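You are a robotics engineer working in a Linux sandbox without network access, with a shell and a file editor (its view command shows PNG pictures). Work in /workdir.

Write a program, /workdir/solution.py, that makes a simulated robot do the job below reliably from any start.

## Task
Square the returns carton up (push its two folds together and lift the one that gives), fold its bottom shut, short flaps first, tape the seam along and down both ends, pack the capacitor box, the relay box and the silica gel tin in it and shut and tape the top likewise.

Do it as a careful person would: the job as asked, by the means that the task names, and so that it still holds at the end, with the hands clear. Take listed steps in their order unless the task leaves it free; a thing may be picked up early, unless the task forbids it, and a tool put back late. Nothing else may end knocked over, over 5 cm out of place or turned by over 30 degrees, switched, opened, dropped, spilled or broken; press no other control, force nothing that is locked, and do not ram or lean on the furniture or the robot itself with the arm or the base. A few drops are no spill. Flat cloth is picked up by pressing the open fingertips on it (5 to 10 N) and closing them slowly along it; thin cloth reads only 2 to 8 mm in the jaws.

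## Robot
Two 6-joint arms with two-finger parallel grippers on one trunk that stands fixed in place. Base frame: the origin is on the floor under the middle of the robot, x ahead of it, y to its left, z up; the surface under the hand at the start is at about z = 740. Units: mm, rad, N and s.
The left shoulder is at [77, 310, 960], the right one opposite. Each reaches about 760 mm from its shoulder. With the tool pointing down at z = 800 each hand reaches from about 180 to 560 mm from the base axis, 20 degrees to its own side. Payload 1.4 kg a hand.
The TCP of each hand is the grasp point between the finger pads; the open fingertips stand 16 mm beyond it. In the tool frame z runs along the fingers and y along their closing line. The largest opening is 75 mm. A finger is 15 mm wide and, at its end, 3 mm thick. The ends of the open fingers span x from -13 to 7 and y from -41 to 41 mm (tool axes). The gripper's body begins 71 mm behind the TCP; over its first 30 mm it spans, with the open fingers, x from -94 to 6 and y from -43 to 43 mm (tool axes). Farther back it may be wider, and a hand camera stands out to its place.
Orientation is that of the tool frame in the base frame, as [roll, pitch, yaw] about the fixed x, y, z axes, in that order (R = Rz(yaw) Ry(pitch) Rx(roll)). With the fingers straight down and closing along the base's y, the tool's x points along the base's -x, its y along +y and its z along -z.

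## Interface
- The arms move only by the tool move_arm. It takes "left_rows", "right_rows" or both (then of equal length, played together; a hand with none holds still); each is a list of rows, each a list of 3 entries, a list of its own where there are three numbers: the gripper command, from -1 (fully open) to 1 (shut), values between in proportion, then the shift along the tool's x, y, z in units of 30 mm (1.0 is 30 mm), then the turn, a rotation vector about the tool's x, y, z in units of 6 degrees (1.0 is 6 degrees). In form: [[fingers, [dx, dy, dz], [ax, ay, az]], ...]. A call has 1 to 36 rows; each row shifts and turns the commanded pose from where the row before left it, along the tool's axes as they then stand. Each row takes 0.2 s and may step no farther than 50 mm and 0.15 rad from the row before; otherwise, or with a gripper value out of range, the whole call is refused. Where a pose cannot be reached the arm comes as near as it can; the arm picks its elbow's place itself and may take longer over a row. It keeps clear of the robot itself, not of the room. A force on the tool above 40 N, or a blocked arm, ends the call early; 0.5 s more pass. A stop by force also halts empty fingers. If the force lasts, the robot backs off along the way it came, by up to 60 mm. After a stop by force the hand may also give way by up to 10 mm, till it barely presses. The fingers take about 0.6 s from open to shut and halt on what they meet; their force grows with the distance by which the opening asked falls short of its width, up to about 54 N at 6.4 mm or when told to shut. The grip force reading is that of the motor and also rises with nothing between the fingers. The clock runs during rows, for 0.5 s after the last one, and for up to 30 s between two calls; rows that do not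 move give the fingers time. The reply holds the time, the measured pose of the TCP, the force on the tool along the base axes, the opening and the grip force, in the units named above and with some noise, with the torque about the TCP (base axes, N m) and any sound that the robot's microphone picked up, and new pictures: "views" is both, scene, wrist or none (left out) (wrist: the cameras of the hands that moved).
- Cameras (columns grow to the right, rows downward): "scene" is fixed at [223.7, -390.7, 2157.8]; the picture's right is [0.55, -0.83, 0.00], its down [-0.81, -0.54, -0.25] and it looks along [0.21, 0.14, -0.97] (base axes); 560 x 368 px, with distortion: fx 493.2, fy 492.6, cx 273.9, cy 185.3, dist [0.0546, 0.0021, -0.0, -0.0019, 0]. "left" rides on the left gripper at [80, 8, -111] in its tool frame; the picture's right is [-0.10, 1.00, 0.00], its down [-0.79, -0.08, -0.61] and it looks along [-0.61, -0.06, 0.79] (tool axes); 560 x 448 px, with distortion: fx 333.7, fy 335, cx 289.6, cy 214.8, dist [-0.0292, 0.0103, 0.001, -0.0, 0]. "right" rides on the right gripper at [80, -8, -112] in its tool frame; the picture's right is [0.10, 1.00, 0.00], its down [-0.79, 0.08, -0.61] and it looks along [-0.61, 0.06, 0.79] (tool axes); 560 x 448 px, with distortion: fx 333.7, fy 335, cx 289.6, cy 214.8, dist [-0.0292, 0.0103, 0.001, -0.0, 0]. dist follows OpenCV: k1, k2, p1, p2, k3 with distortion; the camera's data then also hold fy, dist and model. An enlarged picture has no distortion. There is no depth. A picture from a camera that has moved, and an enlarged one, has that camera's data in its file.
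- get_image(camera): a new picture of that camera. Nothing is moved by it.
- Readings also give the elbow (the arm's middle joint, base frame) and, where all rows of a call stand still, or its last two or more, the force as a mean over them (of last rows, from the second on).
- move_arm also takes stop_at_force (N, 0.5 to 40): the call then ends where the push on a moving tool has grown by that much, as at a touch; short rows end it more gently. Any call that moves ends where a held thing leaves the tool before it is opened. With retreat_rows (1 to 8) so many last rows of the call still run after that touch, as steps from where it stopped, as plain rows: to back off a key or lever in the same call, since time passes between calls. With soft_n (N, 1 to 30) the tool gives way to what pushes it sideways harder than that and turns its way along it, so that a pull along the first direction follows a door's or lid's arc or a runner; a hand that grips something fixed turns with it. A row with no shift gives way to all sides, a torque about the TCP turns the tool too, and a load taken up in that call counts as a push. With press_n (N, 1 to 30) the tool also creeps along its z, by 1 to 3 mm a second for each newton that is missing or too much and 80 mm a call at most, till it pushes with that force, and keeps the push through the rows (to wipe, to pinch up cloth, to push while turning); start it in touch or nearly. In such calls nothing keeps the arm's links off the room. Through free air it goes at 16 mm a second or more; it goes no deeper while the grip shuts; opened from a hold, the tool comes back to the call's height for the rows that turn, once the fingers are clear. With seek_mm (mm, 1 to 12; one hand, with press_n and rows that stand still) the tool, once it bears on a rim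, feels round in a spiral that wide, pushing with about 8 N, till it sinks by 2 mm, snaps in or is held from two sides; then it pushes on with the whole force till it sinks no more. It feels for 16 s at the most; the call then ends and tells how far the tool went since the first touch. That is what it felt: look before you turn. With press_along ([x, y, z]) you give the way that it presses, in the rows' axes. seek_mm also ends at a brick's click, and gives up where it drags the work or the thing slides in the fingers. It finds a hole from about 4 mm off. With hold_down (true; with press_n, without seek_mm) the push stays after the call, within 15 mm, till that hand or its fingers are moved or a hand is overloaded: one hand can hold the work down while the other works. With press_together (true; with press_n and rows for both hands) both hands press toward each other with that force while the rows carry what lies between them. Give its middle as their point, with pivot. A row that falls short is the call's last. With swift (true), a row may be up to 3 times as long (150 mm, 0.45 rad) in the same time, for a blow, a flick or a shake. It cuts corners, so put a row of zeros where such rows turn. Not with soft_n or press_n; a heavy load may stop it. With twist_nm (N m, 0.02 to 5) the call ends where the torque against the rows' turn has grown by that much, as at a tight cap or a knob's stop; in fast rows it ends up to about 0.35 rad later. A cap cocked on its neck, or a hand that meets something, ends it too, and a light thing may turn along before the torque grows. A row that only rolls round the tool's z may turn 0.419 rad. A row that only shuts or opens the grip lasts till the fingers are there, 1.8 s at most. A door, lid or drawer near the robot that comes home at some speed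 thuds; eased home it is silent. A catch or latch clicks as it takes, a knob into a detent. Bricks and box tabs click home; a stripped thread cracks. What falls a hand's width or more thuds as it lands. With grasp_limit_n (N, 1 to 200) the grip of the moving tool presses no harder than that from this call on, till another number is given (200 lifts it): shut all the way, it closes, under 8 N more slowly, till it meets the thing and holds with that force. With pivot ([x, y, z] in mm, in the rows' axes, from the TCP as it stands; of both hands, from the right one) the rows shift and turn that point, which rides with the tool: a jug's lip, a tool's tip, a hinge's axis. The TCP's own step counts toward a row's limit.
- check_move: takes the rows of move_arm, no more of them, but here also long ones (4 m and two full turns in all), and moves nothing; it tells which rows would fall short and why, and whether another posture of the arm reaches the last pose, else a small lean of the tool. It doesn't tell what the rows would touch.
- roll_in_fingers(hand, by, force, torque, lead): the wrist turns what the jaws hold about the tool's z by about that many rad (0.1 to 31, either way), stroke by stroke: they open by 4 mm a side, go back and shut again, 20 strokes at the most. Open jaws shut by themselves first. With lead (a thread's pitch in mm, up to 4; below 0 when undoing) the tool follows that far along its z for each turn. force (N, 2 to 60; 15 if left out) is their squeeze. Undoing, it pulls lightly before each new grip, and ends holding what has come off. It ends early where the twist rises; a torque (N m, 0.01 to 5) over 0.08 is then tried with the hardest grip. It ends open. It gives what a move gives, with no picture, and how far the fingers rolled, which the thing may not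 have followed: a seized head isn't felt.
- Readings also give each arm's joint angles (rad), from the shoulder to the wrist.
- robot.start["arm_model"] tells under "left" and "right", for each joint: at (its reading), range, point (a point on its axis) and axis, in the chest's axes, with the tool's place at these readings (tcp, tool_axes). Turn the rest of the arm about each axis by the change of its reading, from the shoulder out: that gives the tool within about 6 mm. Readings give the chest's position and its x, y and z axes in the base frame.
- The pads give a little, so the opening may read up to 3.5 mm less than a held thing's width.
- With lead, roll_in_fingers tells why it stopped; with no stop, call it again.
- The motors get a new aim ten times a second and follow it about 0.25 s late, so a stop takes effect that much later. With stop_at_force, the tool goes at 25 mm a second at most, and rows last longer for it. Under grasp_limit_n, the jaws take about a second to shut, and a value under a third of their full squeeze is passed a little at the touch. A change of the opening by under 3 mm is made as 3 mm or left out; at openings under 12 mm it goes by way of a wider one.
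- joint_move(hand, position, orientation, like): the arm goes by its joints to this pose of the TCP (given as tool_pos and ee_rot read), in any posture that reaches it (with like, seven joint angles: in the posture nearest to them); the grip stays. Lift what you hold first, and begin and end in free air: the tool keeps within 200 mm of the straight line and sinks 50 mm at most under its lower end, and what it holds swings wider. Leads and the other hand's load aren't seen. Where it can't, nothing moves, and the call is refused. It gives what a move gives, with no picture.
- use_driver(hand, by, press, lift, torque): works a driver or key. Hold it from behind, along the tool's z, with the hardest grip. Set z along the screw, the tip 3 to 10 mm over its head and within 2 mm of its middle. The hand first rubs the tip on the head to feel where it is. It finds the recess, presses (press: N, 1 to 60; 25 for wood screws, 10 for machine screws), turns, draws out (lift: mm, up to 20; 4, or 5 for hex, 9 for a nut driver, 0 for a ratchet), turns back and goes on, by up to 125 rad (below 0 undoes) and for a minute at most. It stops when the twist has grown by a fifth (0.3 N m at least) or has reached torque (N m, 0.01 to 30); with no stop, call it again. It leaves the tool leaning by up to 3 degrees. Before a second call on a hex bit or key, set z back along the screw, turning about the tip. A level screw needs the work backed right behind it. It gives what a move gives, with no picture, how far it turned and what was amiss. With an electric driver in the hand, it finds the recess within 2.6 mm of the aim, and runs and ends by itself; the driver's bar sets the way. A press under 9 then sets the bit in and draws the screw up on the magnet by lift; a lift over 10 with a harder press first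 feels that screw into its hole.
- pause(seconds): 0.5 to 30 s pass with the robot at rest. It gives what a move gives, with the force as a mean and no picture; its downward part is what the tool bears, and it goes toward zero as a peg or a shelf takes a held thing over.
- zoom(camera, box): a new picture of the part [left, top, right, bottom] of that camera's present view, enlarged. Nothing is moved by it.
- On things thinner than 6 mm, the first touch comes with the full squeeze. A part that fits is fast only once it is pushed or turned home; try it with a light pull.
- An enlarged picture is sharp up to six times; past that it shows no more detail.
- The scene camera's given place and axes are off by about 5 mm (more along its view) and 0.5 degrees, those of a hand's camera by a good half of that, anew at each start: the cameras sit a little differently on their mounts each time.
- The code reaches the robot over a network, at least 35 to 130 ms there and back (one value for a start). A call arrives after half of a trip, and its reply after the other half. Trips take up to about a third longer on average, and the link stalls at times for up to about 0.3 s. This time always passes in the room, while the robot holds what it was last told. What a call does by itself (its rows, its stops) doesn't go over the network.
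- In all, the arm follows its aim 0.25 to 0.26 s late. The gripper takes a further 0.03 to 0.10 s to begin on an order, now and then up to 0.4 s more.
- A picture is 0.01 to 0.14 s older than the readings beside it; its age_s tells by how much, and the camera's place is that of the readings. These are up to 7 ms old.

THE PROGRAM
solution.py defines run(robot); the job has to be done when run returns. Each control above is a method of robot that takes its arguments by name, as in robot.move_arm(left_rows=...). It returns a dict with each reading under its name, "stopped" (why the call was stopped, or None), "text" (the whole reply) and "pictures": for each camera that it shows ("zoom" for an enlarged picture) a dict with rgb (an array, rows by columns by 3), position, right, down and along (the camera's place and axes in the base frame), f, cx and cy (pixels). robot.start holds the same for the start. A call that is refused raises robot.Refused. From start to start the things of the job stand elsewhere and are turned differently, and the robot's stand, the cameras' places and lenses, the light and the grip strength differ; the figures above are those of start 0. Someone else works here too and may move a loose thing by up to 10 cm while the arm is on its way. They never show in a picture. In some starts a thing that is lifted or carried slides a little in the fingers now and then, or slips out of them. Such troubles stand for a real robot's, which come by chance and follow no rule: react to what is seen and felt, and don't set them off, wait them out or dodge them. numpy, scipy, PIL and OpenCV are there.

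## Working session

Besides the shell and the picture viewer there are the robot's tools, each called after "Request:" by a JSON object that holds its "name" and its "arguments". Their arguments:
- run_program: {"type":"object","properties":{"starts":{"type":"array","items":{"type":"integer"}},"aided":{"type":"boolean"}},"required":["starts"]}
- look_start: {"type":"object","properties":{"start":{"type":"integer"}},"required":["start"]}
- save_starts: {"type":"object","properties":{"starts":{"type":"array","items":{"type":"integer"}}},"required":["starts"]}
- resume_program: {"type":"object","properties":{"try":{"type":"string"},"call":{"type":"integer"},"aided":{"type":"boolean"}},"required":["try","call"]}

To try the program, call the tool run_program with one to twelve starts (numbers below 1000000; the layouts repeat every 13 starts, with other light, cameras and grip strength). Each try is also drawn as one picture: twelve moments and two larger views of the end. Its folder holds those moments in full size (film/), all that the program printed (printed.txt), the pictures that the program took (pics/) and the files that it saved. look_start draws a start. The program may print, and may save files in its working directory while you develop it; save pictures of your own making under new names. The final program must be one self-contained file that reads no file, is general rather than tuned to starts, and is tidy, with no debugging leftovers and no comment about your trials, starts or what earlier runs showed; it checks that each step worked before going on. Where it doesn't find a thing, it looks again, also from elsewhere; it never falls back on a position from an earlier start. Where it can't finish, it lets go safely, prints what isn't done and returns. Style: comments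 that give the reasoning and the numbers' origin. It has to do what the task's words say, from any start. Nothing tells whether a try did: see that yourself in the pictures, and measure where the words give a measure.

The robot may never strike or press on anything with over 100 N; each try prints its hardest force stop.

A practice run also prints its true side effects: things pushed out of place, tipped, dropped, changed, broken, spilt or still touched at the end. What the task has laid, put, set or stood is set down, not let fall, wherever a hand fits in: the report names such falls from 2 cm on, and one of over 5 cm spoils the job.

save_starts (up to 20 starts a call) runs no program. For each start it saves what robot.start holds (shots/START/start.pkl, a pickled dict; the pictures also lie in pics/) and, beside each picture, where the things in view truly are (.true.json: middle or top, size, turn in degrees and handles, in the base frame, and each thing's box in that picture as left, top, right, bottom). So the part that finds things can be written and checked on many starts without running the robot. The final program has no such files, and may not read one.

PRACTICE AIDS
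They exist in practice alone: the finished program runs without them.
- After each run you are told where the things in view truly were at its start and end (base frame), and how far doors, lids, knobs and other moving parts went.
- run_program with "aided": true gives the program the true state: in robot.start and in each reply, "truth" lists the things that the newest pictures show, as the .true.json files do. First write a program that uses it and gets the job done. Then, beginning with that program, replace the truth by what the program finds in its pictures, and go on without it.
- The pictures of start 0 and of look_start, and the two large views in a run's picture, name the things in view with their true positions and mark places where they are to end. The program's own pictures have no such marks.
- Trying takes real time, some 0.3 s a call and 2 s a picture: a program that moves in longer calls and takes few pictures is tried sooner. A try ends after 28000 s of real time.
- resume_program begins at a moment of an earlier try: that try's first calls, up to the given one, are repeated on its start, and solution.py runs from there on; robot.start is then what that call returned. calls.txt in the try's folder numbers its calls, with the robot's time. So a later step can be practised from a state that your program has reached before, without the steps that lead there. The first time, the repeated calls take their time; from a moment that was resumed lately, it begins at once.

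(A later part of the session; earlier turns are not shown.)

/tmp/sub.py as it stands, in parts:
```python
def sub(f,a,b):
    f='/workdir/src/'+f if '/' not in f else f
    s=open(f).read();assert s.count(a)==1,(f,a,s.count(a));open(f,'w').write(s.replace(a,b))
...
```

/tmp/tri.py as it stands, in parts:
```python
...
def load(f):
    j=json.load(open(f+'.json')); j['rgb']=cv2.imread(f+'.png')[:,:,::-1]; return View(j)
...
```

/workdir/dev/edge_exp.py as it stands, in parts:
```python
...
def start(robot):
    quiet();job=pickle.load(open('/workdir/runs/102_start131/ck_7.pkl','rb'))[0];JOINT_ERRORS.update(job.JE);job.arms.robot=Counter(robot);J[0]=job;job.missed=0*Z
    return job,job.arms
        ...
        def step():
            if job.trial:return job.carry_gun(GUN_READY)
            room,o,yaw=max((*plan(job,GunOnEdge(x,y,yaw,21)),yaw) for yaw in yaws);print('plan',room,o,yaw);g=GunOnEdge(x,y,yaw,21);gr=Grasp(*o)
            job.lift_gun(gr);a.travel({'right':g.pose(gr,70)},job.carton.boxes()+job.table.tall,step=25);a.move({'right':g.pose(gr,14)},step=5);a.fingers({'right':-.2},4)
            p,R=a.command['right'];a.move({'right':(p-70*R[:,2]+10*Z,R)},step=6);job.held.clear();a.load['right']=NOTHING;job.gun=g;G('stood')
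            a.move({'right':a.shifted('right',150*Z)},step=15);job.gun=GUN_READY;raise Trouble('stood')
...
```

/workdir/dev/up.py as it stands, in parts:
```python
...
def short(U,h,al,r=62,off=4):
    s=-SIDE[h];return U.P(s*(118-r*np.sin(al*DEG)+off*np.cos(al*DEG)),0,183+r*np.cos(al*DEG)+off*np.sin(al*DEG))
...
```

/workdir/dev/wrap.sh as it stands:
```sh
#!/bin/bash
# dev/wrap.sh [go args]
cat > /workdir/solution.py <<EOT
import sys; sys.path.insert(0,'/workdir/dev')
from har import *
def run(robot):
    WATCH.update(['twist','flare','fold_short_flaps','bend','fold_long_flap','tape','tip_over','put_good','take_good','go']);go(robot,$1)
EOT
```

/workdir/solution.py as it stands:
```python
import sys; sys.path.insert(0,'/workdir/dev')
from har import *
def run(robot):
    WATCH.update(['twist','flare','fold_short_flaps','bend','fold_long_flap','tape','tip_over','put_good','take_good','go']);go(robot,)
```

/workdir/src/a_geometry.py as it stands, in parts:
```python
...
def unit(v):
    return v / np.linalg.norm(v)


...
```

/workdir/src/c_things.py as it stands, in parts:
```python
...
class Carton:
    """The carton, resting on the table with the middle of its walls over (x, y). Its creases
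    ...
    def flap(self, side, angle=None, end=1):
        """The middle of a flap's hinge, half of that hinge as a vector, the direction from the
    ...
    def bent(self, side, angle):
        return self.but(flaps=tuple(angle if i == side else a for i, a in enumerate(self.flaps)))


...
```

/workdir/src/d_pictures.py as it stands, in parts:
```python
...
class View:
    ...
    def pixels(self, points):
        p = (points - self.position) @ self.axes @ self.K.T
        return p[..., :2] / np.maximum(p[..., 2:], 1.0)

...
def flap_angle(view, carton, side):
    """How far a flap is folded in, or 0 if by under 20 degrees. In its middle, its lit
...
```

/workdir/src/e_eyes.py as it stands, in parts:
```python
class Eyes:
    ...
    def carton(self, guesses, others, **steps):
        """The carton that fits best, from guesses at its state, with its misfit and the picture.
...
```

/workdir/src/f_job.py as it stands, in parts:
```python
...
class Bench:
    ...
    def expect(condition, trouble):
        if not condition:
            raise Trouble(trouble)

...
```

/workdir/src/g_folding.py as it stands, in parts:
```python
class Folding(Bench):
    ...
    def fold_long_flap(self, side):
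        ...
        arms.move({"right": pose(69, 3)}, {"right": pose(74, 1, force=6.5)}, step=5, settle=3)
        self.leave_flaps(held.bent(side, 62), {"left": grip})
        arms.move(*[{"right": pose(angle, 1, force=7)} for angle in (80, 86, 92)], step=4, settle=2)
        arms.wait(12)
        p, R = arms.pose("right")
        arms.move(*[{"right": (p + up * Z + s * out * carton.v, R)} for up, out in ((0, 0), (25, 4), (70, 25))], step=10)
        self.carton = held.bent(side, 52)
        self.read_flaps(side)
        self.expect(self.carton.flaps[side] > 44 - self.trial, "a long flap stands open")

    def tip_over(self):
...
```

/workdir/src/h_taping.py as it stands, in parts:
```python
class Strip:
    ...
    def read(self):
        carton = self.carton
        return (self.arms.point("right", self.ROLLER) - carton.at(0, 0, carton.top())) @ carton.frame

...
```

```bash
cd /workdir && awk '/^def flap_angle/,/^def pitch_of/' src/d_pictures.py; awk '/def read_flaps/,/def place_for/' src/g_folding.py | head -20; awk '/    def carton\(/,/    def shots/' src/e_eyes.py | head -40; python3 dev/mont.py runs/119_start157 'v023_fit.jpg,v025_fit.jpg,v033_fit.jpg,v021_fit.jpg' 2
```

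```text
def flap_angle(view, carton, side):
    """How far a flap is folded in, or 0 if by under 20 degrees. In its middle, its lit
    face ends in a strong edge against the shaded inside of the carton."""
    angles = np.arange(20, 91, 2)
    flaps = [carton.flap(side, angle) for angle in angles]
    edges = np.array([hinge + 85 * out + np.arange(-26, 27, 4)[:, None] * unit(half) for hinge, half, out, _ in flaps])
    face, beyond = (view.sample(view.tones(), edges + by * carton.flap(side, 0)[3]) for by in (-5, 5))
    red, blue, light = np.median(face, 1).T
    step = np.median(np.abs(face - beyond).max(-1), 1) * ((red - blue > 0.3) & (light > -0.6))
    return int(angles[step > 0.7 * step.max()].mean()) if step.max() > 0.33 else 0


def tape_along(view, places):
    """For each row of places, 120 mm across a seam, whether the 48 mm tape lies there. In light
    and in shade it is redder than the board, by 0.75 and more in log(red / blue)."""
    red, blue, _ = np.moveaxis(view.sample(view.tones(), places), -1, 0)
    board = np.median((red - blue)[:, np.r_[:25, -25:0]])
    return (red - blue > board + 0.42).sum(1) > 35


def seam_places(carton):
    """A row of places across the middle of the carton's upper face for each millimetre along it."""
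    height = 106 + 83 * (carton.under == OPEN or carton.pitch < 90)
    return carton.at(0, 0, height) + grid(np.arange(-113.0, 114), np.arange(-60.0, 60), 0) @ carton.frame.T


def seam_taped(view, carton):
    """Whether tape covers all the seam. Glare can bleach the tape to the colour of the board, so it is
    the seam that is looked for: where bare, it is a line that is darker by 0.3 than both its sides."""
    light = cv2.blur(view.sample(view.tones(0.6)[..., 2], seam_places(carton)[:, 46:75]), (1, 5))
    line = np.minimum(light[:, :-10], light[:, 10:]) - light[:, 5:-5]
    return (line.max(1) > 0.2).sum() < 3


def pitch_of(view, carton):
    def read_flaps(self, *sides):
        view = self.look(skew=4)
        for side in sides:
            self.carton = self.carton.bent(side, flap_angle(view, self.carton, side))

    def leave_flaps(self, carton, grips):
        self.mind_flaps(grips)
        self.arms.grip.update(dict.fromkeys(grips, 0.2))
        for back in (0, 65):
            self.arms.move({h: carton.pinch(*grip, back=back) for h, grip in grips.items()}, step=15, settle=2)

    def pinch_rooms(self, hand, grips, stages):
        """The room for each of some grips on one flap, the least over stages (carton, back)."""
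        side = grips[0][0]
        return np.min([self.arms.room(hand, *stack(c.pinch(*grip, back=back) for grip in grips), self.others() + c.boxes(side),
                                      0, pinched=[c.flap_box(side)]) for c, back in stages], 0)

    def twist(self, farthest):
        """Takes the open sleeve by both short flaps and draws them past each other, to bend its creases
        beyond square. On the way it is carried to the work spot, just clear of the table."""
    def carton(self, guesses, others, **steps):
        """The carton that fits best, from guesses at its state, with its misfit and the picture.
        Where it is not near the first guess, it is looked for all over the table."""
        steps = dict(x=6, y=6, yaw=3, **steps)
        view = self.about(guesses[0], 70, others)
        best = *fit_outline(view, board_mask(view), guesses[0], steps), view
        if best[1] > 0.18:
            view = self.view()
            x, y, _ = card_patch(view, guesses[0].middle[2] - TABLE_Z).mean(0)
            fits = [fit_outline(view, board_mask(view), guess.but(x=x, y=y).moved(yaw=yaw), steps)
                    for guess in guesses for yaw in (0, -40, 40)]
            guess = min(fits, key=lambda fit: fit[1])[0]
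            view = self.about(guess, 50, others)
            best = min(best, (*fit_outline(view, board_mask(view), guess, steps), view), key=lambda fit: fit[1])
        if "skew" in steps and best[1] > 0.06:
            # A sleeve that is turned and skewed can have nearly the same outline as the true one.
            carton, misfit, view = best
            fits = [fit_outline(view, board_mask(view), carton.moved(yaw=yaw).but(skew=90), steps) for yaw in (-80, -40, 40, 80)]
            best = min([best] + [(*fit, view) for fit in fits if fit[1] < 0.7 * misfit], key=lambda fit: fit[1])
        return best

    def flat(self):
        guess = guess_flat(self.view())
        view = self.about(guess, 30)
        flat, misfit = fit_outline(view, board_mask(view), guess, dict(x=5, y=5, yaw=2))
        if misfit > 0.15:
            raise Trouble("there is no flat carton in sight")
        return slot_side(view, flat)

    def off_seam(self, carton, roller):
        """The carton, and how far to the side of its seam the gun's roller is, by the band of tape that
        runs round it. Both are found in the same picture, so the camera's own error drops out."""
        view = self.view(np.vstack([*carton.outline(), corners(roller, vec(60, 60, 0), np.eye(3))]))
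        carton = fit_outline(view, board_mask(view), carton, dict(x=4, y=4, yaw=2))[0]
        middle = roller - carton.v * ((roller - carton.middle) @ carton.v)
        places = middle + grid(np.arange(0.0, 14), np.arange(-85.0, 86), 0) @ carton.frame.T
        red = np.clip(view.sample(view.tones()[..., 0], places).mean(0) / 0.12, -1, 1)
        # The band is 48 mm wide. Only its near edge stands out, against the mat: 20 mm of that, then 40 mm of red.
        match = np.correlate(red, np.r_[-np.ones(20), np.ones(40)] / 60, "valid")
        return carton, match.argmax() - 38 if match.max() > 0.8 else (roller - middle) @ carton.v
4 pics
```

View /tmp/a.png

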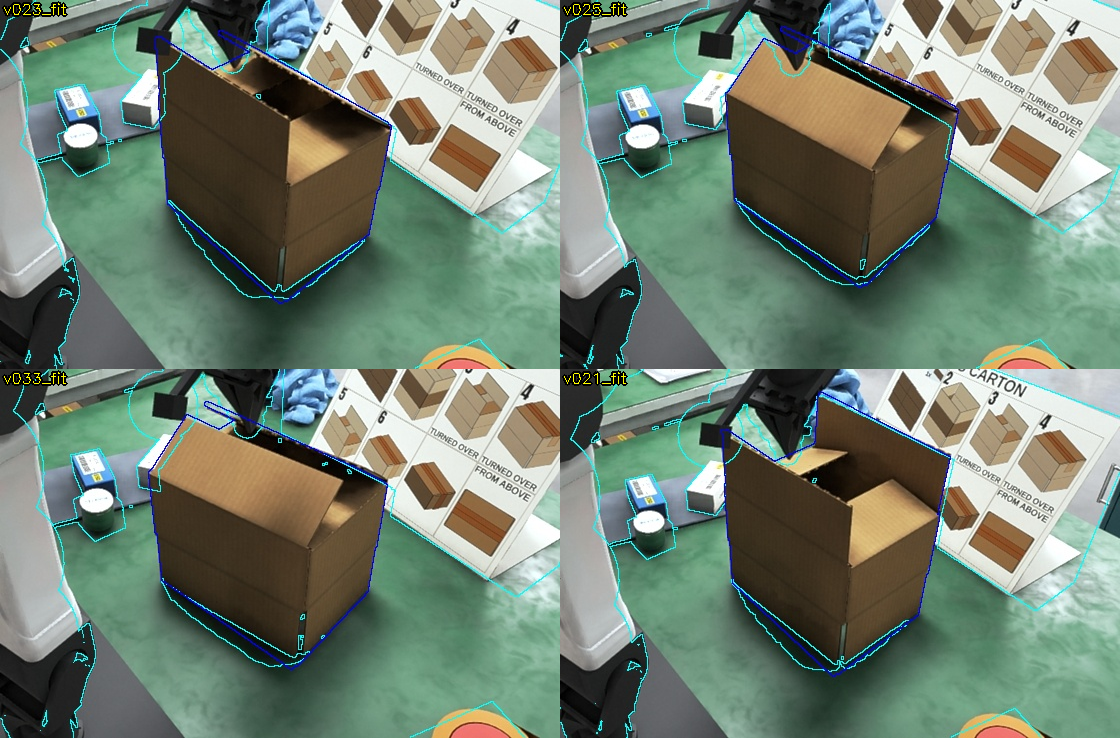

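```bash
cd /workdir && export OMP_NUM_THREADS=1 && grep -l "long flap stands open" runs/1[01]*/out.txt runs/1[01]*/printed.txt 2>/dev/null; cat > /tmp/t2.py <<'E'
import sys; sys.path.insert(0,'/workdir/dev')
from dbg import *
import pickle,glob,re,os
rows=[]
for d in sorted(glob.glob('/workdir/runs/1[01]*_start*')):
    f=d+'/out.txt'
    if not os.path.exists(f):continue
    L=open(f).read().split('\n');last=None;T=''
    for l in L:
        m=re.match(r'\s+fit (v\d+_fit) C\((-?\d+),(-?\d+),y(-?\d+),p(-?\d+),s(\d+)\)',l)
        if m:last=m
        if l.startswith('   T'):T=l
        m=re.match(r'\s+folded ([02]) (\d+)',l)
        if m and last:
            p=d+'/'+last.group(1)+'.pkl'
            if not os.path.exists(p):continue
            v=pickle.load(open(p,'rb'));x,y,yaw,pi,s=map(float,last.groups()[1:])
            c=Carton(x,y,yaw).but(pitch=90,skew=90);side=int(m.group(1))
            def e(a,sh=0):
                h,half,out,_=c.flap(side,a);return h+85*out+sh*c.v,half
            p0,half=e(50);t=unit(np.r_[v.pixels(p0+half)-v.pixels(p0-half),0]);n=np.array([-t[1],t[0]])
            s_a=(v.pixels(e(51)[0])-v.pixels(p0))@n;s_v=(v.pixels(e(50,1)[0])-v.pixels(p0))@n
            rows.append((side,abs(s_a/s_v),int(m.group(2)),d[-12:],' '.join(re.findall(r'[FK][BT]F=\d+',T))))
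for side in(0,2):
    r=[x for x in rows if x[0]==side];print('side',side,len(r))
    a=np.array([(x[1],x[2]) for x in r])
    for lo,hi in((0,.2),(.2,.35),(.35,.5),(.5,.7),(.7,.9),(.9,1.2),(1.2,9)):
        k=a[(a[:,0]>=lo)&(a[:,0]<hi),1]
        if len(k):print(f'  mm/deg {lo}-{hi}: n={len(k)} min {k.min()} med {np.median(k)} max {k.max()}')
    for x in r:
        if x[2]<47 or x[2]>60:print('    ',x[0],round(x[1],2),*x[2:])
E
python3 /tmp/t2.py 2>&1 | tail -50
```

```text
runs/119_start157/out.txt
     0 0.78 63 119_start166 KBF=51 FBF=53
     0 0.88 64 119_start167 KBF=90 KTF=53 FBF=90 FTF=52
     0 0.66 72 119_start168 KBF=51 FBF=53
     0 0.66 68 119_start168 KTF=53 FTF=52
     0 0.74 67 119_start169 KBF=51 FBF=53
     0 0.75 62 119_start169 KBF=90 KTF=53 FBF=90 FTF=52
side 2 92
  mm/deg 0.7-0.9: n=4 min 2.0 med 27.5 max 54.0
  mm/deg 0.9-1.2: n=60 min 2.0 med 51.0 max 53.0
  mm/deg 1.2-9: n=28 min 2.0 med 51.5 max 55.0
     2 1.11 2 101_start100 KBF=52
     2 1.21 2 101_start101 KBF=53
     2 1.2 3 101_start101 FTF=52
     2 1.05 2 101_start102 KBF=53
     2 1.13 3 101_start117 KBF=53
     2 1.29 2 101_start118 KBF=53
     2 1.04 2 101_start119 KBF=53
     2 1.06 3 101_start119 KBF=90 FBF=90 FTF=52
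     2 1.11 2 101_start120 KBF=53
     2 1.12 3 101_start120 
     2 2.23 2 101_start121 KBF=53
     2 1.08 2 101_start122 KBF=53
     2 1.12 3 101_start122 KBF=90 FBF=90 FTF=52
     2 1.02 2 101_start123 KBF=53
     2 1.06 2 101_start123 FTF=52
     2 1.5 2 101_start124 KBF=53
     2 1.5 3 101_start124 FTF=52
     2 1.0 2 101_start125 KBF=53
     2 1.02 3 101_start125 FTF=52
     2 1.04 2 102_start126 KBF=52
     2 1.05 2 102_start126 
     2 1.04 2 102_start128 KBF=53
     2 1.04 3 102_start128 FTF=52
     2 1.19 3 102_start129 KBF=53
     2 1.21 2 102_start130 KBF=53
     2 1.2 2 102_start130 KBF=90 FBF=90 FTF=52
     2 1.29 3 102_start131 KBF=53
     2 1.26 2 102_start131 
     2 0.9 2 102_start132 KBF=53
     2 0.9 3 102_start132 KBF=90 FBF=90 FTF=52
     2 1.14 2 102_start133 KBF=53
     2 1.17 3 102_start133 
     2 1.23 3 102_start134 
     2 1.14 2 102_start135 KBF=53
     2 1.19 3 102_start135 KBF=90 FTF=52
     2 1.04 2 102_start136 KBF=53
     2 1.05 3 102_start136 FTF=52
     2 1.57 2 102_start137 KBF=52
     2 1.57 3 102_start137 KBF=90 FTF=52
     2 1.11 2 102_start138 KBF=53
```

```bash
cd /workdir && export OMP_NUM_THREADS=1 && sed -i "s#'/workdir/runs/1\[01\]\*_start\*')#'/workdir/runs/109_start*')+glob.glob('/workdir/runs/11*_start*')#; s/if x\[2\]<47 or x\[2\]>60:/if x[2]<49 or x[1]<0.5:/" /tmp/t2.py && python3 /tmp/t2.py 2>&1 | tail -40; python3 - <<'E'
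import sys,json,glob,pickle,numpy as np
P=[]
for f in sorted(glob.glob('/workdir/shots/*/start.pkl')):
    s=pickle.load(open(f,'rb'));p=s['pictures']['scene'];P.append((int(f.split('/')[-2]),*np.round(p['position']).astype(int)))
for f in sorted(glob.glob('/workdir/runs/11[19]_start*/pics/000_scene.json')):
    j=json.load(open(f));print(f.split('/')[3][-3:],np.round(j['position']).astype(int),end='; ')
print();P=np.array(P);print(len(P),P[:,1:].min(0),P[:,1:].max(0));print(P[np.argsort(P[:,3])][:12].tolist())
E
```

```text
side 0 64
  mm/deg 0.35-0.5: n=13 min 38.0 med 38.0 max 68.0
  mm/deg 0.5-0.7: n=13 min 37.0 med 68.0 max 72.0
  mm/deg 0.7-0.9: n=29 min 56.0 med 60.0 max 67.0
  mm/deg 0.9-1.2: n=9 min 55.0 med 57.0 max 58.0
     0 0.54 37 119_start157 KBF=53 FBF=53
     0 0.56 41 119_start157 KBF=53 FBF=53
     0 0.45 38 119_start157 KBF=53 FBF=53
     0 0.49 38 119_start157 KBF=53 FBF=53
     0 0.47 39 119_start157 KBF=53 FBF=53
     0 0.49 38 119_start157 KBF=53 FBF=53
     0 0.5 38 119_start157 KBF=53 FBF=53
     0 0.5 38 119_start157 KBF=53 FBF=53
     0 0.46 38 119_start157 KBF=53 FBF=53
     0 0.46 39 119_start157 KBF=53 FBF=53
     0 0.48 38 119_start157 KBF=52 FBF=53
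     0 0.49 38 119_start157 KBF=52 FBF=53
     0 0.48 38 119_start157 KBF=52 FBF=53
     0 0.47 68 119_start163 KBF=51 FBF=53
     0 0.39 66 119_start163 KBF=90 KTF=53 FBF=90 FTF=52
side 2 52
  mm/deg 0.7-0.9: n=2 min 52.0 med 53.0 max 54.0
  mm/deg 0.9-1.2: n=34 min 50.0 med 52.0 max 53.0
  mm/deg 1.2-9: n=16 min 51.0 med 52.0 max 55.0
149 [ 262  220 1821]; 150 [  -8  121 2063]; 151 [ 434  314 1792]; 152 [ 365   75 1852]; 153 [ 389 -316 1786]; 154 [ 254  275 1801]; 155 [ 267  -94 1869]; 156 [ -74  483 1995]; 157 [  -4 -668 1382]; 158 [ 512   91 1755]; 159 [ 329  100 1865]; 160 [ 196 -260 1858]; 157 [  -4 -668 1382]; 160 [ 196 -260 1858]; 161 [ 328   54 1863]; 162 [ 150  449 2108]; 163 [  95   14 1741]; 164 [ 401  312 1790]; 165 [ 273   36 1837]; 166 [ 293  -42 1870]; 167 [ 370  -86 1769]; 168 [ 211 -415 2153]; 169 [ 308 -301 1825]; 171 [ 470    0 1768]; 
33 [-101 -630 1532] [ 481  416 2166]
[[1, 178, -630, 1532], [17, -101, 324, 1615], [14, 311, 201, 1702], [27, 236, -351, 1706], [7, 211, -359, 1732], [2, 481, 146, 1738], [24, 395, -352, 1742], [20, 152, -111, 1763], [4, 319, -508, 1768], [10, 284, 124, 1777], [11, 429, -93, 1778], [9, 316, 250, 1804]]
```

```bash
cd /workdir && export OMP_NUM_THREADS=1 && python3 - <<'E'
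import sys; sys.path.insert(0,'dev')
from sub import *
sub('d_pictures.py','''    face ends in a strong edge against the shaded inside of the carton."""
    angles = np.arange(20, 91, 2)''','''    face ends in a strong edge against the shaded inside of the carton. Where that edge swings
    along the line of sight, many angles look alike; of these, the expected one is given."""
    angles = np.arange(20, 91, 2)''')
sub('d_pictures.py','''    return int(angles[step > 0.7 * step.max()].mean()) if step.max() > 0.33 else 0
''','''    if step.max() < 0.33:
        return 0
    alike = angles[step > 0.7 * step.max()]
    doubt = max(np.ptp(alike) / 2 - 5, 0)  # in a good view they span some 10 degrees
    return int(np.clip(carton.flaps[side], alike.mean() - doubt, alike.mean() + doubt))
''')
E
cat > /tmp/t3.py <<'E'
import sys; sys.path.insert(0,'/workdir/dev')
from dbg import *
import pickle,glob,re,os
for d in sorted(glob.glob('/workdir/runs/119_start*')):
    L=open(d+'/out.txt').read().split('\n');last=None;o=[]
    for l in L:
        m=re.match(r'\s+fit (v\d+_fit) C\((-?\d+),(-?\d+),y(-?\d+),p(-?\d+),s(\d+)\)',l)
        if m:last=m
        m=re.match(r'\s+folded ([0123]) (\d+)',l)
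        if m and last:
            v=pickle.load(open(d+'/'+last.group(1)+'.pkl','rb'));x,y,yaw,pi,s=map(float,last.groups()[1:]);side=int(m.group(1))
            c=Carton(x,y,yaw).but(pitch=90,skew=s).bent(side,75 if side%2 else 52)
            o.append(f'{side}:{m.group(2)}>{flap_angle(v,c,side)}/{flap_angle(v,c.bent(side,0),side)}')
    print(d[-3:],*o)
E
python3 /tmp/t3.py 2>&1 | grep -v folded
```

```text
157 3:72>71/71 1:73>72/72 2:52>52/52 0:37>47/29 0:41>47/33 0:38>41/35 0:38>41/35 0:39>43/33 0:38>43/33 0:38>43/33 0:38>45/33 0:38>43/35 0:39>43/35 0:38>39/35 0:38>43/33 0:38>41/35
160 3:81>77/77 1:79>75/73 2:55>53/53 0:71>57/57 3:71>75/73 1:72>75/75 2:52>74/74 0:65>30/30
161 3:76>75/73 1:75>75/75 2:51>52/52 0:60>61/61 3:76>42/42 1:70>0/0 2:51>63/63 0:62>61/61
162 3:61>73/49 1:74>74/74 2:53>53/53 0:59>59/59 3:64>0/0 1:69>0/0 2:53>67/67 0:62>67/67
163 3:74>75/71 1:74>74/74 2:52>52/52 0:68>55/55 3:78>40/40 1:70>0/0 2:52>85/85 0:66>0/0
164 3:61>73/49 1:78>78/78 2:52>52/52 0:57>57/57 3:63>75/43 1:72>21/21 2:52>50/50 0:56>0/0
165 3:77>75/73 1:76>76/76 2:53>53/53 0:60>59/59 3:78>46/46 1:72>0/0 2:52>67/67 0:63>45/45
166 3:82>79/79 1:77>75/75 2:52>52/52 0:63>61/61 3:73>55/55 1:64>87/87 2:52>64/64 0:60>43/43
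167 3:80>75/73 1:77>75/75 2:52>52/52 0:59>59/59 3:78>57/57 1:71>89/89 2:51>59/59 0:64>56/56
168 3:72>72/72 1:80>75/73 2:52>53/53 0:72>59/59 3:66>87/87 1:78>58/58 2:51>70/70 0:68>33/33
169 3:82>79/79 1:79>75/73 2:53>52/52 0:67>52/51 3:70>89/89 1:80>69/69 2:51>68/68 0:62>43/43
171 3:78>75/71 1:76>76/76 2:52>52/52 0:57>57/57 3:76>46/46 1:61>0/0 2:52>49/49 0:56>65/65
```

```bash
cd /workdir && export OMP_NUM_THREADS=1 && python3 - <<'E'
import sys; sys.path.insert(0,'dev')
from sub import *
sub('d_pictures.py','''    face ends in a strong edge against the shaded inside of the carton. Where that edge swings
    along the line of sight, many angles look alike; of these, the expected one is given."""
''','''    face ends in a strong edge against the shaded inside of the carton."""
''')
sub('d_pictures.py','''    if step.max() < 0.33:
        return 0
    alike = angles[step > 0.7 * step.max()]
    doubt = max(np.ptp(alike) / 2 - 5, 0)  # in a good view they span some 10 degrees
    return int(np.clip(carton.flaps[side], alike.mean() - doubt, alike.mean() + doubt))
''','''    return int(angles[step > 0.7 * step.max()].mean()) if step.max() > 0.33 else 0
''')
sub('g_folding.py','''        self.expect(self.carton.flaps[side] > 44 - self.trial, "a long flap stands open")
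''','''        # Where its edge swings along the camera's line of sight, it reads up to 15 degrees short. So less will do
        # when it has been pressed flat more than once.
        self.expect(self.carton.flaps[side] > max(44 - 8 * self.trial, 30), "a long flap stands open")
        self.carton = self.carton.bent(side, 52)
''')
E
grep -n "flaps\[" src/*.py | cut -c1-170; dev/v.sh 119_start167 7 7 2>/dev/null | grep -B12 -A12 "stopped on its way" | cut -c1-170
```

```text
src/c_things.py:101:        aim, normal = self.flap(side, self.flaps[side] + askew)[2:]
src/g_folding.py:234:        if self.carton.under == OPEN and not any(self.carton.flaps[1::2]):
src/g_folding.py:323:        self.expect(min(self.carton.flaps[1::2]) > 45, "a short flap stands open")
src/g_folding.py:333:        if self.carton.flaps[side] > 44:
src/g_folding.py:340:            way = [{"left": carton.bent(side, max(angle, carton.flaps[side])).pinch(*grip)} for angle in angles]
src/g_folding.py:349:        if side == FAR and carton.flaps[FAR] < 25:
src/g_folding.py:374:        self.expect(self.carton.flaps[side] > max(44 - 8 * self.trial, 30), "a long flap stands open")
 T KBF=90 [381 -236 876] y41 t90 mid=[447 -180] FBF=89 LBF=90 LW=89 RBF=90
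 tape:273 t=508 | l [431 -168 935] e=[26 -33 40] F=[-2 0 15] w=47.4
 T KBF=90 [381 -236 876] y41 t90 mid=[447 -180] FBF=90 LBF=90 LW=89 RBF=90
 take_gun:138 t=517 | r [412 -585 802] e=[0 -1 1] F=[-3 2 0] w=59.8
 take_gun:139 t=520 | r [411 -584 764] e=[-1 0 2] F=[0 1 0] w=59.8
 take_gun:140 t=521 | r [411 -583 753] e=[-1 0 2] F=[1 0 0] w=59.8
 take_gun:141 t=523 | r [411 -583 753] e=[-2 0 2] F=[0 0 1] w=21.7
 lift_gun:147 t=525 | r [408 -589 774] e=[-4 -5 -6] F=[0 0 -5] w=21.7
 | stopped in row 8 (right hand): the held thing left the tool; the commanded pose is now the measured one
WARN reach left -0.02 [-52.1 53 27.8 52.6 2.7 -2.7]
 tape:293 t=531 | l [440 -178 993] e=[-6 8 -17] F=[-3 3 -1] w=47.4
 T KBF=53 [381 -236 876] y41 t90 mid=[447 -180] FBF=53 LBF=88 LW=89 gun[365 -128 -160] y84 t0 RBF=88
Trying to tape the bottom: an arm was stopped on its way.
WARN reach left -0.04 [-52.1 58.4 18.8 61.1 2.6 -2.5]
WARN reach left -0.03 [-52.2 54.1 25.2 58.9 2.7 -2.5]
 look t=546 C(448,-180,y41,p90,s90)
 T KBF=53 [383 -234 876] y41 t90 mid=[449 -178] FBF=53 LBF=88 LW=89 RBF=88
 match_gun G(591,-541,y84) 1 0.2
 match_gun G(594,-541,y84) 1 0.07
 gun G(594,-541,y84) 1
WARN reach right 0.0 [-27.3 68.5 35.1 47 -20.9 68.4]
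WARN reach right 0.01 [-27.3 68.6 37.3 44.7 -21 68.5]
 take_gun:138 t=562 | r [605 -615 800] e=[-2 1 -3] F=[-3 1 0] w=60.1
 take_gun:139 t=565 | r [606 -618 765] e=[-1 -1 2] F=[0 0 1] w=60.1
 take_gun:140 t=566 | r [607 -618 757] e=[0 -1 3] F=[-1 1 5] w=60.1
```

Request:
{"name": "save_starts", "arguments": {"starts": [500,501,502,503,504,505,506,507,508,509,510,511,512,513,514,515,516,517,518,519]}}

```text
shots/500: start.pkl, pics/000_scene.true.json, pics/000_right.true.json, pics/000_left.true.json
shots/501: start.pkl, pics/000_scene.true.json, pics/000_right.true.json, pics/000_left.true.json
shots/502: start.pkl, pics/000_scene.true.json, pics/000_right.true.json, pics/000_left.true.json
shots/503: start.pkl, pics/000_scene.true.json, pics/000_right.true.json, pics/000_left.true.json
shots/504: start.pkl, pics/000_scene.true.json, pics/000_right.true.json, pics/000_left.true.json
shots/505: start.pkl, pics/000_scene.true.json, pics/000_right.true.json, pics/000_left.true.json
shots/506: start.pkl, pics/000_scene.true.json, pics/000_right.true.json, pics/000_left.true.json
shots/507: start.pkl, pics/000_scene.true.json, pics/000_right.true.json, pics/000_left.true.json
shots/508: start.pkl, pics/000_scene.true.json, pics/000_right.true.json, pics/000_left.true.json
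shots/509: start.pkl, pics/000_scene.true.json, pics/000_right.true.json, pics/000_left.true.json
shots/510: start.pkl, pics/000_scene.true.json, pics/000_right.true.json, pics/000_left.true.json
shots/511: start.pkl, pics/000_scene.true.json, pics/000_right.true.json, pics/000_left.true.json
shots/512: start.pkl, pics/000_scene.true.json, pics/000_right.true.json, pics/000_left.true.json
shots/513: start.pkl, pics/000_scene.true.json, pics/000_right.true.json, pics/000_left.true.json
shots/514: start.pkl, pics/000_scene.true.json, pics/000_right.true.json, pics/000_left.true.json
shots/515: start.pkl, pics/000_scene.true.json, pics/000_right.true.json, pics/000_left.true.json
shots/516: start.pkl, pics/000_scene.true.json, pics/000_right.true.json, pics/000_left.true.json
shots/517: start.pkl, pics/000_scene.true.json, pics/000_right.true.json, pics/000_left.true.json
shots/518: start.pkl, pics/000_scene.true.json, pics/000_right.true.json, pics/000_left.true.json
shots/519: start.pkl, pics/000_scene.true.json, pics/000_right.true.json, pics/000_left.true.json
```

Request:
{"name": "save_starts", "arguments": {"starts": [520,521,522,523,524,525,526,527,528,529,530,531,532,533,534,535,536,537,538,539]}}

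```text
shots/520: start.pkl, pics/000_scene.true.json, pics/000_right.true.json, pics/000_left.true.json
shots/521: start.pkl, pics/000_scene.true.json, pics/000_right.true.json, pics/000_left.true.json
shots/522: start.pkl, pics/000_scene.true.json, pics/000_right.true.json, pics/000_left.true.json
shots/523: start.pkl, pics/000_scene.true.json, pics/000_right.true.json, pics/000_left.true.json
shots/524: start.pkl, pics/000_scene.true.json, pics/000_right.true.json, pics/000_left.true.json
shots/525: start.pkl, pics/000_scene.true.json, pics/000_right.true.json, pics/000_left.true.json
shots/526: start.pkl, pics/000_scene.true.json, pics/000_right.true.json, pics/000_left.true.json
shots/527: start.pkl, pics/000_scene.true.json, pics/000_right.true.json, pics/000_left.true.json
shots/528: start.pkl, pics/000_scene.true.json, pics/000_right.true.json, pics/000_left.true.json
shots/529: start.pkl, pics/000_scene.true.json, pics/000_right.true.json, pics/000_left.true.json
shots/530: start.pkl, pics/000_scene.true.json, pics/000_right.true.json, pics/000_left.true.json
shots/531: start.pkl, pics/000_scene.true.json, pics/000_right.true.json, pics/000_left.true.json
shots/532: start.pkl, pics/000_scene.true.json, pics/000_right.true.json, pics/000_left.true.json
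shots/533: start.pkl, pics/000_scene.true.json, pics/000_right.true.json, pics/000_left.true.json
shots/534: start.pkl, pics/000_scene.true.json, pics/000_right.true.json, pics/000_left.true.json
shots/535: start.pkl, pics/000_scene.true.json, pics/000_right.true.json, pics/000_left.true.json
shots/536: start.pkl, pics/000_scene.true.json, pics/000_right.true.json, pics/000_left.true.json
shots/537: start.pkl, pics/000_scene.true.json, pics/000_right.true.json, pics/000_left.true.json
shots/538: start.pkl, pics/000_scene.true.json, pics/000_right.true.json, pics/000_left.true.json
shots/539: start.pkl, pics/000_scene.true.json, pics/000_right.true.json, pics/000_left.true.json
```

Request:
{"name": "save_starts", "arguments": {"starts": [540,541,542,543,544,545,546,547,548,549,550,551,552,553,554,555,556,557,558,559]}}

```text
shots/540: start.pkl, pics/000_scene.true.json, pics/000_right.true.json, pics/000_left.true.json
shots/541: start.pkl, pics/000_scene.true.json, pics/000_right.true.json, pics/000_left.true.json
shots/542: start.pkl, pics/000_scene.true.json, pics/000_right.true.json, pics/000_left.true.json
shots/543: start.pkl, pics/000_scene.true.json, pics/000_right.true.json, pics/000_left.true.json
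shots/544: start.pkl, pics/000_scene.true.json, pics/000_right.true.json, pics/000_left.true.json
shots/545: start.pkl, pics/000_scene.true.json, pics/000_right.true.json, pics/000_left.true.json
shots/546: start.pkl, pics/000_scene.true.json, pics/000_right.true.json, pics/000_left.true.json
shots/547: start.pkl, pics/000_scene.true.json, pics/000_right.true.json, pics/000_left.true.json
shots/548: start.pkl, pics/000_scene.true.json, pics/000_right.true.json, pics/000_left.true.json
shots/549: start.pkl, pics/000_scene.true.json, pics/000_right.true.json, pics/000_left.true.json
shots/550: start.pkl, pics/000_scene.true.json, pics/000_right.true.json, pics/000_left.true.json
shots/551: start.pkl, pics/000_scene.true.json, pics/000_right.true.json, pics/000_left.true.json
shots/552: start.pkl, pics/000_scene.true.json, pics/000_right.true.json, pics/000_left.true.json
shots/553: start.pkl, pics/000_scene.true.json, pics/000_right.true.json, pics/000_left.true.json
shots/554: start.pkl, pics/000_scene.true.json, pics/000_right.true.json, pics/000_left.true.json
shots/555: start.pkl, pics/000_scene.true.json, pics/000_right.true.json, pics/000_left.true.json
shots/556: start.pkl, pics/000_scene.true.json, pics/000_right.true.json, pics/000_left.true.json
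shots/557: start.pkl, pics/000_scene.true.json, pics/000_right.true.json, pics/000_left.true.json
shots/558: start.pkl, pics/000_scene.true.json, pics/000_right.true.json, pics/000_left.true.json
shots/559: start.pkl, pics/000_scene.true.json, pics/000_right.true.json, pics/000_left.true.json
```

Request:
{"name": "save_starts", "arguments": {"starts": [560,561,562,563,564,565,566,567,568,569,570,571,572,573,574,575,576,577,578,579]}}

```text
shots/560: start.pkl, pics/000_scene.true.json, pics/000_right.true.json, pics/000_left.true.json
shots/561: start.pkl, pics/000_scene.true.json, pics/000_right.true.json, pics/000_left.true.json
shots/562: start.pkl, pics/000_scene.true.json, pics/000_right.true.json, pics/000_left.true.json
shots/563: start.pkl, pics/000_scene.true.json, pics/000_right.true.json, pics/000_left.true.json
shots/564: start.pkl, pics/000_scene.true.json, pics/000_right.true.json, pics/000_left.true.json
shots/565: start.pkl, pics/000_scene.true.json, pics/000_right.true.json, pics/000_left.true.json
shots/566: start.pkl, pics/000_scene.true.json, pics/000_right.true.json, pics/000_left.true.json
shots/567: start.pkl, pics/000_scene.true.json, pics/000_right.true.json, pics/000_left.true.json
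shots/568: start.pkl, pics/000_scene.true.json, pics/000_right.true.json, pics/000_left.true.json
shots/569: start.pkl, pics/000_scene.true.json, pics/000_right.true.json, pics/000_left.true.json
shots/570: start.pkl, pics/000_scene.true.json, pics/000_right.true.json, pics/000_left.true.json
shots/571: start.pkl, pics/000_scene.true.json, pics/000_right.true.json, pics/000_left.true.json
shots/572: start.pkl, pics/000_scene.true.json, pics/000_right.true.json, pics/000_left.true.json
shots/573: start.pkl, pics/000_scene.true.json, pics/000_right.true.json, pics/000_left.true.json
shots/574: start.pkl, pics/000_scene.true.json, pics/000_right.true.json, pics/000_left.true.json
shots/575: start.pkl, pics/000_scene.true.json, pics/000_right.true.json, pics/000_left.true.json
shots/576: start.pkl, pics/000_scene.true.json, pics/000_right.true.json, pics/000_left.true.json
shots/577: start.pkl, pics/000_scene.true.json, pics/000_right.true.json, pics/000_left.true.json
shots/578: start.pkl, pics/000_scene.true.json, pics/000_right.true.json, pics/000_left.true.json
shots/579: start.pkl, pics/000_scene.true.json, pics/000_right.true.json, pics/000_left.true.json
```

```bash
cd /workdir && python3 - <<'E'
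import sys,json,glob,pickle,numpy as np
P=[]
for n in range(500,580):
    s=pickle.load(open(f'/workdir/shots/{n}/start.pkl','rb'));p=s['pictures']['scene'];c=np.array(p['position']);d=c-np.array([440,-190,850])
    P.append((round(np.degrees(np.arctan2(np.hypot(*d[:2]),d[2]))),n,n%13,round(np.degrees(np.arctan2(d[1],d[0]))),*np.round(c).astype(int).tolist(),round(p['f']),int(p['rgb'].mean())))
for r in sorted(P,reverse=True)[:24]:print(r)
print(np.percentile([r[0] for r in P],[10,50,75,90]))
E
```

```text
(52, 563, 4, 140, -203, 346, 1502, 455, 143)
(48, 559, 0, -82, 534, -838, 1432, 442, 114)
(45, 557, 11, -104, 302, -762, 1439, 469, 129)
(45, 524, 4, -96, 346, -1122, 1772, 493, 130)
(45, 520, 0, -97, 366, -807, 1462, 478, 110)
(42, 511, 4, -101, 318, -828, 1569, 474, 128)
(40, 558, 12, 122, 59, 410, 1699, 314, 134)
(36, 507, 0, -94, 405, -720, 1570, 490, 124)
(32, 513, 6, 93, 412, 338, 1703, 374, 105)
(30, 578, 6, 107, 275, 340, 1796, 450, 107)
(29, 534, 1, 111, 250, 298, 1805, 434, 121)
(29, 510, 3, 107, 288, 313, 1805, 446, 144)
(28, 548, 2, 96, 388, 321, 1833, 420, 110)
(27, 574, 2, 85, 485, 318, 1838, 451, 103)
(27, 500, 6, 100, 355, 306, 1821, 429, 129)
(26, 579, 7, 126, 183, 162, 1731, 432, 114)
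(26, 560, 1, 125, 120, 273, 2016, 493, 139)
(26, 539, 6, 111, 271, 248, 1816, 490, 143)
(26, 525, 5, 122, 192, 211, 1808, 397, 113)
(26, 512, 5, 116, 161, 383, 2128, 493, 132)
(26, 502, 8, 95, 401, 266, 1809, 470, 135)
(25, 536, 3, 118, 159, 344, 2141, 493, 102)
(25, 516, 9, 106, 318, 234, 1809, 445, 135)
(25, 503, 9, 103, 340, 239, 1813, 452, 130)
[ 9.9 21.  26.  32.4]
```

```bash
cd /workdir && dev/wrap.sh "" && cat solution.py | tail -2
```

```text
def run(robot):
    WATCH.update(['twist','flare','fold_short_flaps','bend','fold_long_flap','tape','tip_over','put_good','take_good','go']);go(robot,)
```

Request:
{"name": "run_program", "arguments": {"starts": [157,563,559,557,524,520,511,558,507,513], "aided": true}}

```text
start 157: the program ran to its end; ended at 473 s after 220 calls; force stops 0; side effects: none; picture: runs/124_start157/film.png
truly, at the start (base frame, mm): returns carton middle [414.0, -127.0, 742.0], turned -115.0 degrees; capacitor box middle [470.0, 149.0, 769.0], turned 34.0 degrees; returns carton inside top [374.0, -108.0, 828.0], turned -115.0 degrees; relay box middle [350.0, 190.0, 766.0], turned -103.0 degrees; silica gel tin middle [309.0, 97.0, 768.0], turned 163.0 degrees; returns carton back wall middle [341.0, -281.0, 752.0], turned to 178.0 degrees (shut 90.0, open 0.0); returns carton back bottom flap middle [257.0, -240.0, 752.0], turned to 0.0 degrees (shut 90.0, open 0.0); returns board middle [348.0, 191.0, 744.0], turned -103.0 degrees; returns carton front bottom flap middle [330.0, -87.0, 742.0], turned to 0.0 degrees (shut 90.0, open 0.0); returns carton right wall middle [326.0, -312.0, 745.0], turned to 2.0 degrees (shut 90.0, open 0.0); returns carton left wall middle [429.0, -95.0, 749.0], turned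 to 2.0 degrees (shut 90.0, open 0.0); returns carton right bottom flap middle [245.0, -274.0, 745.0], turned to -0.0 degrees (shut 90.0, open 0.0); returns carton left bottom flap middle [348.0, -57.0, 749.0], turned to 0.0 degrees (shut 90.0, open 0.0); returns carton back top flap middle [426.0, -321.0, 752.0], turned to 0.0 degrees (shut 90.0, open 0.0); returns carton front top flap middle [499.0, -168.0, 742.0], turned to 0.0 degrees (shut 90.0, open 0.0); returns carton right top flap middle [407.0, -351.0, 745.0], turned to -0.0 degrees (shut 90.0, open 0.0)
truly, at the end (base frame, mm): returns carton middle [363.0, -153.0, 876.0], turned -76.0 degrees; capacitor box middle [470.0, 149.0, 769.0], turned 34.0 degrees; returns carton inside top [448.0, -133.0, 921.0], turned -76.0 degrees; relay box middle [350.0, 190.0, 766.0], turned -103.0 degrees; silica gel tin middle [309.0, 97.0, 768.0], turned 163.0 degrees; returns carton left bottom flap middle [422.0, -42.0, 966.0], turned to -0.1 degrees (shut 90.0, open 0.0); returns carton right bottom flap middle [477.0, -280.0, 966.0], turned to -0.5 degrees (shut 90.0, open 0.0); returns carton front bottom flap middle [364.0, -153.0, 970.0], turned to 0.5 degrees (shut 90.0, open 0.0); returns carton left wall middle [422.0, -43.0, 876.0], turned to 70.7 degrees (shut 90.0, open 0.0); returns carton right wall middle [478.0, -280.0, 876.0], turned to 70.7 degrees (shut 90.0, open 0.0); returns carton back bottom flap middle [532.0, -170.0, 970.0], turned to 5.0 degrees (shut 90.0, open 0.0); returns carton back wall middle [536.0, -169.0, 876.0], turned to 109.3 degrees (shut 90.0, open 0.0); returns carton left top flap middle [422.0, -43.0, 787.0], turned to 0.7 degrees (shut 90.0, open 0.0); returns carton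 right top flap middle [477.0, -280.0, 787.0], turned to -0.1 degrees (shut 90.0, open 0.0); returns carton front top flap middle [364.0, -153.0, 783.0], turned to 1.1 degrees (shut 90.0, open 0.0); returns carton back top flap middle [536.0, -169.0, 783.0], turned to 0.4 degrees (shut 90.0, open 0.0)
truly, parts that move: returns carton back wall turns from 90 (shut) to 0 (open) degrees: 178 at the start, 55.2 to 178 on the way, 109.3 at the end; returns carton back bottom flap turns from 90 (shut) to 0 (open) degrees: 0 at the start, -10.8 to 19 on the way, 5 at the end; returns carton front bottom flap turns from 90 (shut) to 0 (open) degrees: 0 at the start, 0 to 0.5 on the way, 0.5 at the end; returns carton right wall turns from 90 (shut) to 0 (open) degrees: 2 at the start, 2 to 124.8 on the way, 70.7 at the end; returns carton left wall turns from 90 (shut) to 0 (open) degrees: 2 at the start, 2 to 124.8 on the way, 70.7 at the end; returns carton right bottom flap turns from 90 (shut) to 0 (open) degrees: -0 at the start, -2 to -0 on the way, -0.5 at the end; returns carton left bottom flap turns from 90 (shut) to 0 (open) degrees: 0 at the start, -0.2 to 0.4 on the way, -0.1 at the end; returns carton back top flap turns from 90 (shut) to 0 (open) degrees: 0 at the start, 0 to 0.5 on the way, 0.4 at the end

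start 563: the program ran to its end; ended at 905 s after 433 calls; force stops 0; side effects: none; picture: runs/124_start563/film.png
truly, at the start (base frame, mm): returns carton middle [429.0, -274.0, 742.0], turned -98.0 degrees; capacitor box middle [499.0, -38.0, 769.0], turned -115.0 degrees; returns carton inside top [385.0, -268.0, 828.0], turned -98.0 degrees; relay box middle [448.0, 64.0, 766.0], turned -110.0 degrees; silica gel tin middle [293.0, 137.0, 763.0], turned 147.0 degrees; returns carton front bottom flap middle [336.0, -261.0, 742.0], turned to 0.0 degrees (shut 90.0, open 0.0); returns carton left bottom flap middle [345.0, -227.0, 749.0], turned to 0.0 degrees (shut 90.0, open 0.0); returns carton back bottom flap middle [312.0, -429.0, 752.0], turned to 0.0 degrees (shut 90.0, open 0.0); returns carton left wall middle [434.0, -239.0, 749.0], turned to 2.0 degrees (shut 90.0, open 0.0); returns carton right bottom flap middle [311.0, -464.0, 745.0], turned to -0.0 degrees (shut 90.0, open 0.0); returns carton back wall middle [405.0, -442.0, 752.0], turned to 178.0 degrees (shut 90.0, open 0.0); returns carton left top flap middle [523.0, -252.0, 749.0], turned to 0.0 degrees (shut 90.0, open 0.0); returns carton front top flap middle [522.0, -288.0, 742.0], turned to 0.0 degrees (shut 90.0, open 0.0); returns carton back top flap middle [498.0, -456.0, 752.0], turned to 0.0 degrees (shut 90.0, open 0.0); returns board middle [446.0, 65.0, 744.0], turned -110.0 degrees
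truly, at the end (base frame, mm): returns carton middle [286.0, -369.0, 876.0], turned -9.0 degrees; capacitor box middle [499.0, -38.0, 769.0], turned -115.0 degrees; relay box middle [448.0, 64.0, 766.0], turned -110.0 degrees; silica gel tin middle [293.0, 137.0, 763.0], turned 147.0 degrees; returns carton front bottom flap middle [287.0, -368.0, 970.0], turned to 1.3 degrees (shut 90.0, open 0.0); returns carton left bottom flap middle [230.0, -290.0, 966.0], turned to 0.7 degrees (shut 90.0, open 0.0); returns carton left wall middle [229.0, -290.0, 876.0], turned to 51.8 degrees (shut 90.0, open 0.0); returns carton front top flap middle [287.0, -369.0, 783.0], turned to 0.6 degrees (shut 90.0, open 0.0); returns carton left top flap middle [229.0, -290.0, 787.0], turned to 0.3 degrees (shut 90.0, open 0.0); returns carton right bottom flap middle [469.0, -330.0, 966.0], turned to -1.1 degrees (shut 90.0, open 0.0); returns board middle [446.0, 65.0, 744.0], turned -110.0 degrees; returns carton back bottom flap middle [411.0, -253.0, 970.0], turned to 4.4 degrees (shut 90.0, open 0.0); returns carton right wall middle [469.0, -330.0, 876.0], turned to 51.8 degrees (shut 90.0, open 0.0); returns carton back wall middle [411.0, -250.0, 876.0], turned to 128.2 degrees (shut 90.0, open 0.0); red tape gun middle [442.0, -699.0, 769.0], turned 9.0 degrees; returns carton right top flap middle [469.0, -330.0, 787.0], turned to -0.0 degrees (shut 90.0, open 0.0)
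truly, parts that move: returns carton front bottom flap turns from 90 (shut) to 0 (open) degrees: 0 at the start, 0 to 1.4 on the way, 1.3 at the end; returns carton left bottom flap turns from 90 (shut) to 0 (open) degrees: 0 at the start, 0 to 0.7 on the way, 0.7 at the end; returns carton back bottom flap turns from 90 (shut) to 0 (open) degrees: 0 at the start, -9.5 to 18.2 on the way, 4.4 at the end; returns carton left wall turns from 90 (shut) to 0 (open) degrees: 2 at the start, 2 to 117.2 on the way, 51.8 at the end; returns carton right bottom flap turns from 90 (shut) to 0 (open) degrees: -0 at the start, -3.5 to -0 on the way, -1.1 at the end; returns carton back wall turns from 90 (shut) to 0 (open) degrees: 178 at the start, 62.8 to 178 on the way, 128.2 at the end; returns carton left top flap turns from 90 (shut) to 0 (open) degrees: 0 at the start, 0 to 1.4 on the way, 0.3 at the end; returns carton front top flap turns from 90 (shut) to 0 (open) degrees: 0 at the start, 0 to 4.8 on the way, 0.6 at the end

start 559: the program ran to its end; ended at 653 s after 306 calls; force stops 0; side effects: none; picture: runs/124_start559/film.png
truly, at the start (base frame, mm): returns carton middle [520.0, -148.0, 742.0], turned -115.0 degrees; capacitor box middle [608.0, 157.0, 769.0], turned 88.0 degrees; returns carton inside top [480.0, -129.0, 828.0], turned -115.0 degrees; relay box middle [476.0, 171.0, 766.0], turned -70.0 degrees; silica gel tin middle [333.0, 102.0, 767.0], turned -41.0 degrees; returns carton back bottom flap middle [364.0, -262.0, 752.0], turned to 0.0 degrees (shut 90.0, open 0.0); returns carton front bottom flap middle [435.0, -108.0, 742.0], turned to 0.0 degrees (shut 90.0, open 0.0); returns carton left bottom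 flap middle [453.0, -78.0, 749.0], turned to 0.0 degrees (shut 90.0, open 0.0); returns carton right bottom flap middle [352.0, -296.0, 745.0], turned to -0.0 degrees (shut 90.0, open 0.0); returns carton back wall middle [449.0, -302.0, 752.0], turned to 178.0 degrees (shut 90.0, open 0.0); returns carton left wall middle [535.0, -116.0, 749.0], turned to 2.0 degrees (shut 90.0, open 0.0); returns carton right wall middle [434.0, -334.0, 745.0], turned to 2.0 degrees (shut 90.0, open 0.0); returns carton back top flap middle [534.0, -341.0, 752.0], turned to 0.0 degrees (shut 90.0, open 0.0); returns carton front top flap middle [605.0, -187.0, 742.0], turned to 0.0 degrees (shut 90.0, open 0.0); returns carton left top flap middle [617.0, -154.0, 749.0], turned to 0.0 degrees (shut 90.0, open 0.0); returns carton right top flap middle [516.0, -371.0, 745.0], turned to -0.0 degrees (shut 90.0, open 0.0)
truly, at the end (base frame, mm): returns carton middle [367.0, -200.0, 876.0], turned -83.0 degrees; capacitor box middle [608.0, 157.0, 769.0], turned 88.0 degrees; returns carton inside top [453.0, -188.0, 921.0], turned -83.0 degrees; relay box middle [476.0, 171.0, 766.0], turned -70.0 degrees; silica gel tin middle [333.0, 102.0, 767.0], turned -41.0 degrees; returns carton front bottom flap middle [401.0, -195.0, 953.0], turned to 53.2 degrees (shut 90.0, open 0.0); returns carton left bottom flap middle [442.0, -113.0, 924.0], turned to 88.8 degrees (shut 90.0, open 0.0); returns carton back bottom flap middle [506.0, -187.0, 954.0], turned to 51.1 degrees (shut 90.0, open 0.0); returns carton left wall middle [438.0, -70.0, 876.0], turned to 88.2 degrees (shut 90.0, open 0.0); returns carton right bottom flap middle [465.0, -269.0, 924.0], turned to 88.7 degrees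 (shut 90.0, open 0.0); returns carton right wall middle [469.0, -312.0, 876.0], turned to 88.2 degrees (shut 90.0, open 0.0); returns carton back wall middle [540.0, -182.0, 876.0], turned to 91.8 degrees (shut 90.0, open 0.0); returns carton left top flap middle [438.0, -70.0, 787.0], turned to 0.3 degrees (shut 90.0, open 0.0); returns carton right top flap middle [469.0, -312.0, 787.0], turned to -0.1 degrees (shut 90.0, open 0.0); returns carton front top flap middle [366.0, -200.0, 783.0], turned to -0.8 degrees (shut 90.0, open 0.0); red tape gun middle [473.0, -597.0, 769.0], turned -4.0 degrees
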